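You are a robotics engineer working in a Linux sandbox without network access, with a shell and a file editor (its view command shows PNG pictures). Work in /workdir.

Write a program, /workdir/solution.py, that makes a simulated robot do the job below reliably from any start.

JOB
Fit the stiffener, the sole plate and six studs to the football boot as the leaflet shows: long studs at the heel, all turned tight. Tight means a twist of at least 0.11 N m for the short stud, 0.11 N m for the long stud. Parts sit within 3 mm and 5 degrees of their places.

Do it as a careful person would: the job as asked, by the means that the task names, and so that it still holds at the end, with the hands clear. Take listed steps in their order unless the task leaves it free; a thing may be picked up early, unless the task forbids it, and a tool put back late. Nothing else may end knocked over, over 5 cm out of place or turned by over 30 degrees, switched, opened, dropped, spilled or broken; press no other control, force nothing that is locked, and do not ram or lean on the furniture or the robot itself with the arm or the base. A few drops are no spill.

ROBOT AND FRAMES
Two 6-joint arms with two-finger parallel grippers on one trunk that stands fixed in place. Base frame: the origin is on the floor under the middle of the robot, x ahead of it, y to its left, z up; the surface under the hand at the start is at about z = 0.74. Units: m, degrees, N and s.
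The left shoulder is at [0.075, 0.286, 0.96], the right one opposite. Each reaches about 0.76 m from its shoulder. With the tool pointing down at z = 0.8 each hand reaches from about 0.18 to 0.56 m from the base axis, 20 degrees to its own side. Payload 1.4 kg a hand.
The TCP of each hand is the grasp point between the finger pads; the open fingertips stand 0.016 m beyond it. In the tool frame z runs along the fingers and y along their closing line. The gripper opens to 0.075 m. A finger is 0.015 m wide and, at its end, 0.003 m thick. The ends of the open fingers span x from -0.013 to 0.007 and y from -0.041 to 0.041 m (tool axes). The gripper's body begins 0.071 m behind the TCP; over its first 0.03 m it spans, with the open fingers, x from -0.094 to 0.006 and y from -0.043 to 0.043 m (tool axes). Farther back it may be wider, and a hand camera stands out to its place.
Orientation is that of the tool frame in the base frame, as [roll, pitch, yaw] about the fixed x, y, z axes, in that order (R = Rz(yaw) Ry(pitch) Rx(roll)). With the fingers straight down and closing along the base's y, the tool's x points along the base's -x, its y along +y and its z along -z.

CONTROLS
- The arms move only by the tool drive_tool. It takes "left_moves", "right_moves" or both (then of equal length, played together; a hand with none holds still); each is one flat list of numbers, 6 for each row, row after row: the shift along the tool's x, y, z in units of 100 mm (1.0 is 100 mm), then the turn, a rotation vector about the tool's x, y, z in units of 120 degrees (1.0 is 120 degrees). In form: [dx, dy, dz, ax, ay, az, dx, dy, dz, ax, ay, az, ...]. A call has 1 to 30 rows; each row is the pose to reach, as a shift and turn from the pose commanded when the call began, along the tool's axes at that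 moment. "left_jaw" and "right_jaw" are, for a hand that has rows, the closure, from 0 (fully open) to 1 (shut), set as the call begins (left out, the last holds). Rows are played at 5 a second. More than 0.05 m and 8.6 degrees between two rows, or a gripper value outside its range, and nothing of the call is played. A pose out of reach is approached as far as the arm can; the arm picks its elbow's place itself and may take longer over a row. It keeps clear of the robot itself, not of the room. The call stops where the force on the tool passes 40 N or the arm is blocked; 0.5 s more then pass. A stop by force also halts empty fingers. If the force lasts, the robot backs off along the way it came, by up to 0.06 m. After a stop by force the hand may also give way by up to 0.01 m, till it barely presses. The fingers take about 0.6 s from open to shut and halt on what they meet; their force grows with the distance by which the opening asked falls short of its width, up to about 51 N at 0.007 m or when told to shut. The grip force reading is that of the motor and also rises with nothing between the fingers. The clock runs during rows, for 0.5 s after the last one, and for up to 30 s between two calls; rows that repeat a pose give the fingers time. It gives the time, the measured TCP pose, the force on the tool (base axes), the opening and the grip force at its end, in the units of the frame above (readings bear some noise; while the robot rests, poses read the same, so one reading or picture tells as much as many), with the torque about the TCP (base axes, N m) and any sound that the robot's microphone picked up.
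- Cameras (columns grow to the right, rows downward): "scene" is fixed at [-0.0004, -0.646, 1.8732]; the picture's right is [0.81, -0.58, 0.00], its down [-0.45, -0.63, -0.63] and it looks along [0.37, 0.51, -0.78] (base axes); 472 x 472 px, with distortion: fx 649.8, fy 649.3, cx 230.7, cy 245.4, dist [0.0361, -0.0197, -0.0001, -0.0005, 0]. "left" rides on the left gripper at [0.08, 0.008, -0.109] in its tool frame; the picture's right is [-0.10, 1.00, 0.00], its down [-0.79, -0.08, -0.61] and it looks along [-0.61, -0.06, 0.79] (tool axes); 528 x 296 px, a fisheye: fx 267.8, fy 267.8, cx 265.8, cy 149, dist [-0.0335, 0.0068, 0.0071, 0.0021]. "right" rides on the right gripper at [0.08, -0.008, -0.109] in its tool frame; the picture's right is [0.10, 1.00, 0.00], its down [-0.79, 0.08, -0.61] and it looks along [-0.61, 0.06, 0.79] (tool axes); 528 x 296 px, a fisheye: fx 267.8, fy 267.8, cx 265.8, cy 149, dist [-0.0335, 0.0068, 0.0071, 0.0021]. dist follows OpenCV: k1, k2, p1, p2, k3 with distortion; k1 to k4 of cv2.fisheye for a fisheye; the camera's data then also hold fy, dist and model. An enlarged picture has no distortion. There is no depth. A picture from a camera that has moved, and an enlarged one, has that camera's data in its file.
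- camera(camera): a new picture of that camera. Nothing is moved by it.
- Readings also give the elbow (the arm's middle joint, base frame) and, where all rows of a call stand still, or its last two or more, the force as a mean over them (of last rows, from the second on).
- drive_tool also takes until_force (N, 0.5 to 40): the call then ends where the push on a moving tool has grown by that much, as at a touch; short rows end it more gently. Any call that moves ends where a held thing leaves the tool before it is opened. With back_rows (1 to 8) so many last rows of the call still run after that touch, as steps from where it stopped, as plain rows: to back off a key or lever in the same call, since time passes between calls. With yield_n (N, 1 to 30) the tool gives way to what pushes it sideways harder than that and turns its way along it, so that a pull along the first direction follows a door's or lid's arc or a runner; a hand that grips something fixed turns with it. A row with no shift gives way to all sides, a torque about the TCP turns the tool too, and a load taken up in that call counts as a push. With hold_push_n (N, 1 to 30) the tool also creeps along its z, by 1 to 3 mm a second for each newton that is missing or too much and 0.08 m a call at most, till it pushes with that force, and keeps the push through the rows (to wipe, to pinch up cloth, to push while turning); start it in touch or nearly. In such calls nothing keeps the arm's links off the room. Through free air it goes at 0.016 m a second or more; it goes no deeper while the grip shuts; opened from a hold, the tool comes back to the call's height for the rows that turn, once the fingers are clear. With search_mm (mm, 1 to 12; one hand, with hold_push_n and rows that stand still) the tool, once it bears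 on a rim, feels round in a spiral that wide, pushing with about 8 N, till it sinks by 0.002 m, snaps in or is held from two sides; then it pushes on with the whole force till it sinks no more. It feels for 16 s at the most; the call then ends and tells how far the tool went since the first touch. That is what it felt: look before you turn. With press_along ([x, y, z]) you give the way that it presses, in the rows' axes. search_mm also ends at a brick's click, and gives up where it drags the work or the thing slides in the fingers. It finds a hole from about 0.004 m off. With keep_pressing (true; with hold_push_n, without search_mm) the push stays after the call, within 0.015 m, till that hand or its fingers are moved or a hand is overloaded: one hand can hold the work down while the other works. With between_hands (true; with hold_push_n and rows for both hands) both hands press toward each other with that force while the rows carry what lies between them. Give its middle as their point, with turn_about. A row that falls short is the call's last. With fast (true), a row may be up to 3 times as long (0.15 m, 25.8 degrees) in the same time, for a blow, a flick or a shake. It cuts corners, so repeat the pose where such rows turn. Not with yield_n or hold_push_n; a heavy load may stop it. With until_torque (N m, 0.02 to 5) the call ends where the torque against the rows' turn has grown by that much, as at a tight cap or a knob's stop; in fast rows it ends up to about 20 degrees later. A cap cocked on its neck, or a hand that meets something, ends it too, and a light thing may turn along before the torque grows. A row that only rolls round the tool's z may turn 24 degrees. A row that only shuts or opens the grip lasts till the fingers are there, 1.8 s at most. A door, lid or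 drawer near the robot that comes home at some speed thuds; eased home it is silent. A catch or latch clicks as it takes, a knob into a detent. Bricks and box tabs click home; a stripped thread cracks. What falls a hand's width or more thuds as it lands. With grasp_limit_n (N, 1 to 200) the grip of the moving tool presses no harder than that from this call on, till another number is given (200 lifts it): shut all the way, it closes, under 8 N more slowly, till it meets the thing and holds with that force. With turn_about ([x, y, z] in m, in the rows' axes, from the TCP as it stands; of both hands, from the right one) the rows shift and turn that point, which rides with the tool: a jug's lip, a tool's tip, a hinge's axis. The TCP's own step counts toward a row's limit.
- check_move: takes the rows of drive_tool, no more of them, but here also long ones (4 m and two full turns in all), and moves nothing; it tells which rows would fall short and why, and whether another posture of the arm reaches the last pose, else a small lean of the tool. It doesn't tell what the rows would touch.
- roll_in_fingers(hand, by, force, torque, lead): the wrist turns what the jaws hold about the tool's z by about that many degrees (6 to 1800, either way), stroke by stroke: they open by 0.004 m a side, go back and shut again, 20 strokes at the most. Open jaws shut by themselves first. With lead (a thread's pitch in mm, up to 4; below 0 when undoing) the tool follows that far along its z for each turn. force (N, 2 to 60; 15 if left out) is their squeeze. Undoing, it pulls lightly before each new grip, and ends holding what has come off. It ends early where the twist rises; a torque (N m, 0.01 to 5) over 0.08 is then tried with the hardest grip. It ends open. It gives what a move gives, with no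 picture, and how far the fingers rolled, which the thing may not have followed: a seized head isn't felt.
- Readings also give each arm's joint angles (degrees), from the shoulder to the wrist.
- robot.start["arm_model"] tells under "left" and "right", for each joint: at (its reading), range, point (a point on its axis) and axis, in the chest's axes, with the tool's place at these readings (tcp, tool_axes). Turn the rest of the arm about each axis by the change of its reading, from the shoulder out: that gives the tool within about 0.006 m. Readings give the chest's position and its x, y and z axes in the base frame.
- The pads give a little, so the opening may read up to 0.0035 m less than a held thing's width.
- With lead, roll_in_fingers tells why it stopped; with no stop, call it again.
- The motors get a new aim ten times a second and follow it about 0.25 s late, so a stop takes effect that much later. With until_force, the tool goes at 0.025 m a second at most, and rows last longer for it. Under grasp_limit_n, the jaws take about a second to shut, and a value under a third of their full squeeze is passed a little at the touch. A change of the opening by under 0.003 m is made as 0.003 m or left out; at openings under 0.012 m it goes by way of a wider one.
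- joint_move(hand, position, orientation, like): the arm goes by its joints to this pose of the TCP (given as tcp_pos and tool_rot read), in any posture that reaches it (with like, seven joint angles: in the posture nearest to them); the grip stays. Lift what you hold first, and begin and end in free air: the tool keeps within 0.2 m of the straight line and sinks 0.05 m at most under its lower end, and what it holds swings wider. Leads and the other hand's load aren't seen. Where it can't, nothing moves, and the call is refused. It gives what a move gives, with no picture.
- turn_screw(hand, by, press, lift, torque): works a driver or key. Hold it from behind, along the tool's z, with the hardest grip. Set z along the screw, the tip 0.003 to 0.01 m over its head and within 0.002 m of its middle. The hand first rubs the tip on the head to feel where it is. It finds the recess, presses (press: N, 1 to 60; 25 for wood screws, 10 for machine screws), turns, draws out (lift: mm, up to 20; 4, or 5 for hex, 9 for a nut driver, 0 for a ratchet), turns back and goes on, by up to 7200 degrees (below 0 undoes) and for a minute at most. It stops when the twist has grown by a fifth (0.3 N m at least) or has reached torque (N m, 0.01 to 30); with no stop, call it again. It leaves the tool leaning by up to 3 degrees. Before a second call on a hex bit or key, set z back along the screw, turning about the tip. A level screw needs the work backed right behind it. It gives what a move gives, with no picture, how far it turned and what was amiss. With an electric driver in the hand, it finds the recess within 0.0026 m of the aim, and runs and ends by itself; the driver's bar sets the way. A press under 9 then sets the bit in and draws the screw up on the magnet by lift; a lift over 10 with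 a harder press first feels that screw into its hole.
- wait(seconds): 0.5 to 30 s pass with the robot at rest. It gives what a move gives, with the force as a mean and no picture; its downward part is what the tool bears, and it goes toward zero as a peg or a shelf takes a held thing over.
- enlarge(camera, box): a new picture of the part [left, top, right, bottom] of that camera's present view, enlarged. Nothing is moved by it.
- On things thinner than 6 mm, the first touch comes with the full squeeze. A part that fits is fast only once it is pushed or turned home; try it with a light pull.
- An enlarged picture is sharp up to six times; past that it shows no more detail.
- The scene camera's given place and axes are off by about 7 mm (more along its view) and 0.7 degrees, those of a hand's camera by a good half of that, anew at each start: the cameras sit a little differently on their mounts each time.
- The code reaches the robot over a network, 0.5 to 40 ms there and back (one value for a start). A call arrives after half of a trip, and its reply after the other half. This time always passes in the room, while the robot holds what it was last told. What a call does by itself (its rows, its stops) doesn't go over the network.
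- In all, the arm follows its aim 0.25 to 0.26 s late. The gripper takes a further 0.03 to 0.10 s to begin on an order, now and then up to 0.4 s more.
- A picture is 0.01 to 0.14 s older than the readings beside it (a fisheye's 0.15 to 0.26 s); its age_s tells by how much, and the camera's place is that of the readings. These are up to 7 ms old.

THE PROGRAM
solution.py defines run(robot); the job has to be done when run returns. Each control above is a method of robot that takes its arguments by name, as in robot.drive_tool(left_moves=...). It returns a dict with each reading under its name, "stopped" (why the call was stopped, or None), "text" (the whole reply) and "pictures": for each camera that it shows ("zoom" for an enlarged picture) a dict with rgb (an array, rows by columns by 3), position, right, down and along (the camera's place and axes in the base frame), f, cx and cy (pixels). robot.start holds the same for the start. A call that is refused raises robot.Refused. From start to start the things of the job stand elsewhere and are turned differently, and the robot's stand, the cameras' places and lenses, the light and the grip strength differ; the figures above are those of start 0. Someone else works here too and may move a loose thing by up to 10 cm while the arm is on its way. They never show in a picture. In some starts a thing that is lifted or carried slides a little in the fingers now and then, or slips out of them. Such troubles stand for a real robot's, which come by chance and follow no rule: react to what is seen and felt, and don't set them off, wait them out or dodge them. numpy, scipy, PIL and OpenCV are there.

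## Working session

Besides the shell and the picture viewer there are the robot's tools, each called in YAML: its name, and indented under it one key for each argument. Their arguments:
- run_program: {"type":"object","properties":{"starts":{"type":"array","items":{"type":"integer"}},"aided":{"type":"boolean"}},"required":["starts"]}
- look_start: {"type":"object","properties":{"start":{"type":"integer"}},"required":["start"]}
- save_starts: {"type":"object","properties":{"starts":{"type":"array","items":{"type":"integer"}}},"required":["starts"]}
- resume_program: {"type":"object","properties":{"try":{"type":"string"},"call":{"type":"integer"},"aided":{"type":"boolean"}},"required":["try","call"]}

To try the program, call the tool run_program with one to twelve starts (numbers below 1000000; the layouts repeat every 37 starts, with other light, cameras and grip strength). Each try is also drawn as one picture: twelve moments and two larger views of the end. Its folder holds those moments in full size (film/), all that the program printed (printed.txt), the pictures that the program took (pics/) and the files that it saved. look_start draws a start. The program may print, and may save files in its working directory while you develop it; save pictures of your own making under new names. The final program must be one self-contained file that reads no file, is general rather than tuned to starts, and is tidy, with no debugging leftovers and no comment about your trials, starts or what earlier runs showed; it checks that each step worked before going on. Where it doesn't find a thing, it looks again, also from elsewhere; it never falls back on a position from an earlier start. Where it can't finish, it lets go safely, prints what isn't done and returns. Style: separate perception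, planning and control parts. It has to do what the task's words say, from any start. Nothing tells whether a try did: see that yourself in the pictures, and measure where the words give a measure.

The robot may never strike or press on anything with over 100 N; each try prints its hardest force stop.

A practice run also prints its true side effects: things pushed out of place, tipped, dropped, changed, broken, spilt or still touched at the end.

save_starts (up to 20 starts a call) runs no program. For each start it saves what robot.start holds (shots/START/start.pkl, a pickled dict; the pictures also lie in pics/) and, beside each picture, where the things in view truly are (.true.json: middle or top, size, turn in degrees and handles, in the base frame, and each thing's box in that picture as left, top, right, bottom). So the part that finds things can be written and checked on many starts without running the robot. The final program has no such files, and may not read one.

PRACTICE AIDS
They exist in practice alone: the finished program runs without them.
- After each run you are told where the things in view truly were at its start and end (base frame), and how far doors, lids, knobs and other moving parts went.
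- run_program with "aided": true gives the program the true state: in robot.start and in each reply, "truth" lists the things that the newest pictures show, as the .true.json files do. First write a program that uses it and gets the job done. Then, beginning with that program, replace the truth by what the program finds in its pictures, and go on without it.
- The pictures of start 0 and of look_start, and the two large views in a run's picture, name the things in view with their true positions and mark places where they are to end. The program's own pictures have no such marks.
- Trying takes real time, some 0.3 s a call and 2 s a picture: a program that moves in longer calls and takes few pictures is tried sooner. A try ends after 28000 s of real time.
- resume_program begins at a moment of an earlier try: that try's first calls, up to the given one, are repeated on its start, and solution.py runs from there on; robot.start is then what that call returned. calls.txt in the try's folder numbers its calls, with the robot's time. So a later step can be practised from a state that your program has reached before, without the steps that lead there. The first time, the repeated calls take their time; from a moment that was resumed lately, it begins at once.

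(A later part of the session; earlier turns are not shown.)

run_program:
  starts: [700,701,702,703,704,705,706,707,708,709,721,723]

```text
start 700: the program ran to its end; ended at 2431 s after 940 calls; force stops 0; side effects: none; picture: runs/061_start700/film.png
truly, at the start (base frame, m): stiffener middle [0.566, 0.345, 0.746], turned -127.0 degrees; sole plate middle [0.39, 0.169, 0.746], turned -117.0 degrees; short stud middle [0.395, -0.167, 0.763], turned -92.0 degrees; short stud middle [0.39, -0.267, 0.763], turned -92.0 degrees; short stud middle [0.444, -0.169, 0.763], turned -92.0 degrees; short stud middle [0.442, -0.219, 0.763], turned -92.0 degrees; long stud middle [0.393, -0.217, 0.765], turned -92.0 degrees; long stud middle [0.44, -0.269, 0.765], turned -92.0 degrees; stud block middle [0.417, -0.218, 0.749], turned -92.0 degrees
truly, at the end (base frame, m): stiffener middle [0.53, 0.032, 0.869], turned 90.0 degrees; sole plate middle [0.53, 0.0, 0.871], turned -90.0 degrees; short stud middle [0.558, -0.034, 0.875], turned 78.0 degrees; short stud middle [0.557, -0.088, 0.875], turned 89.0 degrees; short stud middle [0.502, -0.034, 0.875], turned 20.0 degrees; short stud middle [0.51, -0.088, 0.875], turned 74.0 degrees; long stud middle [0.549, 0.1, 0.877], turned 85.0 degrees; long stud middle [0.511, 0.1, 0.877], turned 85.0 degrees; stud block middle [0.417, -0.218, 0.749], turned -92.0 degrees
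All parts are fitted and tight.

start 701: the program ran to its end; ended at 2331 s after 971 calls; force stops 0; side effects: none; picture: runs/061_start701/film.png
truly, at the start (base frame, m): stiffener middle [0.665, 0.306, 0.746], turned -78.0 degrees; sole plate middle [0.448, 0.287, 0.746], turned -71.0 degrees; short stud middle [0.491, -0.259, 0.763], turned -57.0 degrees; short stud middle [0.546, -0.342, 0.763], turned -57.0 degrees; short stud middle [0.533, -0.231, 0.763], turned -57.0 degrees; short stud middle [0.56, -0.273, 0.763], turned -57.0 degrees; long stud middle [0.519, -0.301, 0.765], turned -57.0 degrees; long stud middle [0.588, -0.315, 0.765], turned -57.0 degrees; stud block middle [0.54, -0.287, 0.749], turned -57.0 degrees
truly, at the end (base frame, m): stiffener middle [0.53, 0.032, 0.869], turned -90.0 degrees; sole plate middle [0.53, -0.001, 0.871], turned -90.0 degrees; short stud middle [0.557, -0.088, 0.875], turned 150.0 degrees; short stud middle [0.51, -0.088, 0.875], turned 137.0 degrees; short stud middle [0.558, -0.034, 0.875], turned 85.0 degrees; short stud middle [0.502, -0.034, 0.875], turned 142.0 degrees; long stud middle [0.549, 0.1, 0.877], turned 150.0 degrees; long stud middle [0.511, 0.1, 0.877], turned 153.0 degrees; stud block middle [0.539, -0.286, 0.749], turned -57.0 degrees
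All parts are fitted and tight.

start 702: the program ran to its end; ended at 2371 s after 937 calls; force stops 0; side effects: none; picture: runs/061_start702/film.png
truly, at the start (base frame, m): stiffener middle [0.521, 0.285, 0.746], turned -123.0 degrees; sole plate middle [0.382, 0.214, 0.746], turned -103.0 degrees; short stud middle [0.471, -0.182, 0.763], turned -115.0 degrees; short stud middle [0.43, -0.273, 0.763], turned -115.0 degrees; short stud middle [0.517, -0.203, 0.763], turned -115.0 degrees; short stud middle [0.496, -0.249, 0.763], turned -115.0 degrees; long stud middle [0.451, -0.228, 0.765], turned -115.0 degrees; long stud middle [0.475, -0.294, 0.765], turned -115.0 degrees; stud block middle [0.473, -0.238, 0.749], turned -115.0 degrees
truly, at the end (base frame, m): stiffener middle [0.53, 0.032, 0.869], turned -90.0 degrees; sole plate middle [0.53, -0.001, 0.871], turned -90.0 degrees; short stud middle [0.558, -0.034, 0.875], turned -35.0 degrees; short stud middle [0.557, -0.088, 0.875], turned 91.0 degrees; short stud middle [0.502, -0.034, 0.875], turned 21.0 degrees; short stud middle [0.51, -0.088, 0.875], turned 79.0 degrees; long stud middle [0.549, 0.1, 0.877], turned 25.0 degrees; long stud middle [0.511, 0.1, 0.877], turned 30.0 degrees; stud block middle [0.472, -0.238, 0.749], turned -114.0 degrees
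Trouble: the left camera doesn't see the stiffener where it should be.
All parts are fitted and tight.

start 703: the program ran to its end; ended at 2310 s after 883 calls; force stops 0; side effects: none; picture: runs/061_start703/film.png
truly, at the start (base frame, m): stiffener middle [0.663, 0.283, 0.746], turned -58.0 degrees; sole plate middle [0.46, 0.34, 0.746], turned -82.0 degrees; short stud middle [0.369, -0.21, 0.763], turned -78.0 degrees; short stud middle [0.39, -0.308, 0.763], turned -78.0 degrees; short stud middle [0.418, -0.2, 0.763], turned -78.0 degrees; short stud middle [0.428, -0.248, 0.763], turned -78.0 degrees; long stud middle [0.379, -0.259, 0.765], turned -78.0 degrees; long stud middle [0.439, -0.297, 0.765], turned -78.0 degrees; stud block middle [0.404, -0.254, 0.749], turned -78.0 degrees
truly, at the end (base frame, m): stiffener middle [0.53, 0.032, 0.869], turned -90.0 degrees; sole plate middle [0.53, -0.001, 0.871], turned -90.0 degrees; short stud middle [0.557, -0.088, 0.875], turned 80.0 degrees; short stud middle [0.558, -0.034, 0.875], turned 83.0 degrees; short stud middle [0.51, -0.088, 0.875], turned 73.0 degrees; short stud middle [0.502, -0.034, 0.875], turned 81.0 degrees; long stud middle [0.549, 0.1, 0.877], turned 147.0 degrees; long stud middle [0.511, 0.1, 0.877], turned 90.0 degrees; stud block middle [0.404, -0.254, 0.749], turned -78.0 degrees
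All parts are fitted and tight.

start 704: the program ran to its end; ended at 2369 s after 958 calls; force stops 0; side effects: none; picture: runs/061_start704/film.png
truly, at the start (base frame, m): stiffener middle [0.495, 0.224, 0.746], turned -111.0 degrees; sole plate middle [0.362, 0.278, 0.746], turned -75.0 degrees; short stud middle [0.51, -0.268, 0.763], turned -97.0 degrees; short stud middle [0.499, -0.367, 0.763], turned -97.0 degrees; short stud middle [0.56, -0.274, 0.763], turned -97.0 degrees; short stud middle [0.554, -0.323, 0.763], turned -97.0 degrees; long stud middle [0.505, -0.317, 0.765], turned -97.0 degrees; long stud middle [0.548, -0.373, 0.765], turned -97.0 degrees
truly, at the end (base frame, m): stiffener middle [0.53, 0.031, 0.869], turned -90.0 degrees; sole plate middle [0.53, -0.001, 0.871], turned -90.0 degrees; short stud middle [0.558, -0.034, 0.875], turned 82.0 degrees; short stud middle [0.557, -0.088, 0.875], turned 84.0 degrees; short stud middle [0.502, -0.034, 0.875], turned 80.0 degrees; short stud middle [0.51, -0.088, 0.875], turned 77.0 degrees; long stud middle [0.549, 0.1, 0.877], turned 87.0 degrees; long stud middle [0.511, 0.1, 0.877], turned 88.0 degrees; stud block middle [0.529, -0.32, 0.749], turned -97.0 degrees
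All parts are fitted and tight.

start 705: the program ran to its end; ended at 2282 s after 918 calls; force stops 0; side effects: none; picture: runs/061_start705/film.png
truly, at the start (base frame, m): stiffener middle [0.572, 0.264, 0.746], turned -93.0 degrees; sole plate middle [0.428, 0.278, 0.746], turned -82.0 degrees; short stud middle [0.43, -0.228, 0.763], turned -78.0 degrees; short stud middle [0.45, -0.326, 0.763], turned -78.0 degrees; short stud middle [0.479, -0.218, 0.763], turned -78.0 degrees; short stud middle [0.489, -0.267, 0.763], turned -78.0 degrees; long stud middle [0.44, -0.277, 0.765], turned -78.0 degrees; long stud middle [0.499, -0.316, 0.765], turned -78.0 degrees; stud block middle [0.464, -0.272, 0.749], turned -78.0 degrees
truly, at the end (base frame, m): stiffener middle [0.53, 0.032, 0.869], turned -90.0 degrees; sole plate middle [0.53, 0.0, 0.871], turned -90.0 degrees; short stud middle [0.557, -0.088, 0.875], turned 84.0 degrees; short stud middle [0.558, -0.034, 0.875], turned 82.0 degrees; short stud middle [0.51, -0.088, 0.875], turned 73.0 degrees; short stud middle [0.502, -0.034, 0.875], turned 84.0 degrees; long stud middle [0.549, 0.1, 0.877], turned 87.0 degrees; long stud middle [0.511, 0.1, 0.877], turned 88.0 degrees; stud block middle [0.464, -0.272, 0.749], turned -79.0 degrees
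All parts are fitted and tight.

start 706: the program ran to its end; ended at 2343 s after 920 calls; force stops 0; side effects: none; picture: runs/061_start706/film.png
truly, at the start (base frame, m): stiffener middle [0.665, 0.186, 0.746], turned -79.0 degrees; sole plate middle [0.412, 0.257, 0.746], turned -75.0 degrees; short stud middle [0.355, -0.231, 0.763], turned -63.0 degrees; short stud middle [0.4, -0.32, 0.763], turned -63.0 degrees; short stud middle [0.399, -0.208, 0.763], turned -63.0 degrees; short stud middle [0.422, -0.253, 0.763], turned -63.0 degrees; long stud middle [0.377, -0.276, 0.765], turned -63.0 degrees; long stud middle [0.445, -0.298, 0.765], turned -63.0 degrees; stud block middle [0.4, -0.264, 0.749], turned -63.0 degrees
truly, at the end (base frame, m): stiffener middle [0.53, 0.032, 0.869], turned -90.0 degrees; sole plate middle [0.531, -0.001, 0.871], turned -90.0 degrees; short stud middle [0.557, -0.088, 0.875], turned 147.0 degrees; short stud middle [0.558, -0.034, 0.875], turned 140.0 degrees; short stud middle [0.51, -0.088, 0.875], turned 73.0 degrees; short stud middle [0.502, -0.034, 0.875], turned 76.0 degrees; long stud middle [0.549, 0.1, 0.877], turned 144.0 degrees; long stud middle [0.511, 0.1, 0.877], turned 90.0 degrees; stud block middle [0.399, -0.265, 0.749], turned -63.0 degrees
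All parts are fitted and tight.

start 707: the program ran to its end; ended at 2292 s after 896 calls; force stops 0; side effects: none; picture: runs/061_start707/film.png
truly, at the start (base frame, m): stiffener middle [0.556, 0.262, 0.746], turned -128.0 degrees; sole plate middle [0.397, 0.315, 0.746], turned -92.0 degrees; short stud middle [0.507, -0.187, 0.763], turned -118.0 degrees; short stud middle [0.46, -0.276, 0.763], turned -118.0 degrees; short stud middle [0.551, -0.211, 0.763], turned -118.0 degrees; short stud middle [0.527, -0.255, 0.763], turned -118.0 degrees; long stud middle [0.483, -0.231, 0.765], turned -118.0 degrees; long stud middle [0.504, -0.299, 0.765], turned -118.0 degrees; stud block middle [0.505, -0.243, 0.749], turned -118.0 degrees
truly, at the end (base frame, m): stiffener middle [0.531, 0.032, 0.869], turned 90.0 degrees; sole plate middle [0.531, -0.001, 0.871], turned -90.0 degrees; short stud middle [0.558, -0.034, 0.875], turned -36.0 degrees; short stud middle [0.557, -0.088, 0.875], turned 90.0 degrees; short stud middle [0.502, -0.034, 0.875], turned 27.0 degrees; short stud middle [0.51, -0.088, 0.875], turned 19.0 degrees; long stud middle [0.549, 0.1, 0.877], turned 32.0 degrees; long stud middle [0.511, 0.1, 0.877], turned 92.0 degrees; stud block middle [0.504, -0.242, 0.749], turned -117.0 degrees
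Trouble: the left camera doesn't see the stiffener where it should be.
All parts are fitted and tight.

start 708: the program ran to its end; ended at 2324 s after 953 calls; force stops 0; side effects: none; picture: runs/061_start708/film.png
truly, at the start (base frame, m): stiffener middle [0.649, 0.33, 0.746], turned -83.0 degrees; sole plate middle [0.454, 0.279, 0.746], turned -84.0 degrees; short stud middle [0.344, -0.192, 0.763], turned -60.0 degrees; short stud middle [0.394, -0.279, 0.763], turned -60.0 degrees; short stud middle [0.388, -0.168, 0.763], turned -60.0 degrees; short stud middle [0.413, -0.211, 0.763], turned -60.0 degrees; long stud middle [0.369, -0.236, 0.765], turned -60.0 degrees; long stud middle [0.437, -0.255, 0.765], turned -60.0 degrees; stud block middle [0.391, -0.223, 0.749], turned -60.0 degrees
truly, at the end (base frame, m): stiffener middle [0.53, 0.031, 0.869], turned -90.0 degrees; sole plate middle [0.53, -0.001, 0.871], turned -90.0 degrees; short stud middle [0.557, -0.088, 0.875], turned 85.0 degrees; short stud middle [0.558, -0.034, 0.875], turned 140.0 degrees; short stud middle [0.51, -0.088, 0.875], turned 76.0 degrees; short stud middle [0.502, -0.034, 0.875], turned 78.0 degrees; long stud middle [0.549, 0.1, 0.877], turned 147.0 degrees; long stud middle [0.511, 0.1, 0.877], turned 81.0 degrees; stud block middle [0.391, -0.224, 0.749], turned -60.0 degrees
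All parts are fitted and tight.

start 709: the program ran to its end; ended at 2478 s after 969 calls; force stops 0; side effects: none; picture: runs/061_start709/film.png
truly, at the start (base frame, m): stiffener middle [0.574, 0.193, 0.746], turned -98.0 degrees; sole plate middle [0.439, 0.285, 0.746], turned -77.0 degrees; short stud middle [0.394, -0.172, 0.763], turned -120.0 degrees; short stud middle [0.344, -0.259, 0.763], turned -120.0 degrees; short stud middle [0.438, -0.197, 0.763], turned -120.0 degrees; short stud middle [0.413, -0.241, 0.763], turned -120.0 degrees; long stud middle [0.369, -0.215, 0.765], turned -120.0 degrees; long stud middle [0.387, -0.284, 0.765], turned -120.0 degrees; stud block middle [0.391, -0.228, 0.749], turned -120.0 degrees
truly, at the end (base frame, m): stiffener middle [0.53, 0.032, 0.869], turned -90.0 degrees; sole plate middle [0.53, 0.0, 0.871], turned -90.0 degrees; short stud middle [0.51, -0.088, 0.875], turned 16.0 degrees; short stud middle [0.557, -0.088, 0.875], turned -33.0 degrees; short stud middle [0.502, -0.034, 0.875], turned 20.0 degrees; short stud middle [0.558, -0.034, 0.875], turned 17.0 degrees; long stud middle [0.549, 0.1, 0.877], turned 84.0 degrees; long stud middle [0.511, 0.1, 0.877], turned 23.0 degrees; stud block middle [0.391, -0.228, 0.749], turned -120.0 degrees
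All parts are fitted and tight.

start 721: the program ran to its end; ended at 2306 s after 915 calls; force stops 0; side effects: none; picture: runs/061_start721/film.png
truly, at the start (base frame, m): stiffener middle [0.6, 0.3, 0.746], turned -96.0 degrees; sole plate middle [0.462, 0.28, 0.746], turned -115.0 degrees; short stud middle [0.43, -0.282, 0.763], turned -56.0 degrees; short stud middle [0.485, -0.365, 0.763], turned -56.0 degrees; short stud middle [0.471, -0.254, 0.763], turned -56.0 degrees; short stud middle [0.499, -0.296, 0.763], turned -56.0 degrees; long stud middle [0.457, -0.323, 0.765], turned -56.0 degrees; long stud middle [0.527, -0.337, 0.765], turned -56.0 degrees; stud block middle [0.478, -0.309, 0.749], turned -56.0 degrees
truly, at the end (base frame, m): stiffener middle [0.53, 0.032, 0.869], turned 90.0 degrees; sole plate middle [0.531, 0.0, 0.871], turned -90.0 degrees; short stud middle [0.557, -0.088, 0.875], turned 149.0 degrees; short stud middle [0.51, -0.088, 0.875], turned 135.0 degrees; short stud middle [0.558, -0.034, 0.875], turned 140.0 degrees; short stud middle [0.502, -0.034, 0.875], turned 146.0 degrees; long stud middle [0.549, 0.1, 0.877], turned 147.0 degrees; long stud middle [0.511, 0.1, 0.877], turned 149.0 degrees; stud block middle [0.477, -0.309, 0.749], turned -57.0 degrees
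All parts are fitted and tight.

start 723: the program ran to its end; ended at 2328 s after 969 calls; force stops 0; side effects: none; picture: runs/061_start723/film.png
truly, at the start (base frame, m): stiffener middle [0.597, 0.186, 0.746], turned -106.0 degrees; sole plate middle [0.452, 0.31, 0.746], turned -68.0 degrees; short stud middle [0.421, -0.276, 0.763], turned -60.0 degrees; short stud middle [0.471, -0.362, 0.763], turned -60.0 degrees; short stud middle [0.464, -0.25, 0.763], turned -60.0 degrees; short stud middle [0.489, -0.294, 0.763], turned -60.0 degrees; long stud middle [0.446, -0.319, 0.765], turned -60.0 degrees; long stud middle [0.515, -0.337, 0.765], turned -60.0 degrees; stud block middle [0.468, -0.306, 0.749], turned -60.0 degrees
truly, at the end (base frame, m): stiffener middle [0.53, 0.031, 0.869], turned -90.0 degrees; sole plate middle [0.53, -0.001, 0.871], turned -90.0 degrees; short stud middle [0.557, -0.088, 0.875], turned 143.0 degrees; short stud middle [0.51, -0.088, 0.875], turned 133.0 degrees; short stud middle [0.558, -0.034, 0.875], turned 137.0 degrees; short stud middle [0.502, -0.034, 0.875], turned 144.0 degrees; long stud middle [0.549, 0.1, 0.877], turned 146.0 degrees; long stud middle [0.511, 0.1, 0.877], turned 153.0 degrees; stud block middle [0.466, -0.306, 0.749], turned -60.0 degrees
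All parts are fitted and tight.
```

```bash
cd /workdir && cmp solution.py final_060.py && echo same && python -c "import ast;ast.parse(open('solution.py').read());print('ok')" && wc -l solution.py && grep -nE "open\(|pickle|truth|imwrite|np\.load|\.save\(" solution.py | head
```

```text
same
ok
2024 solution.py
```

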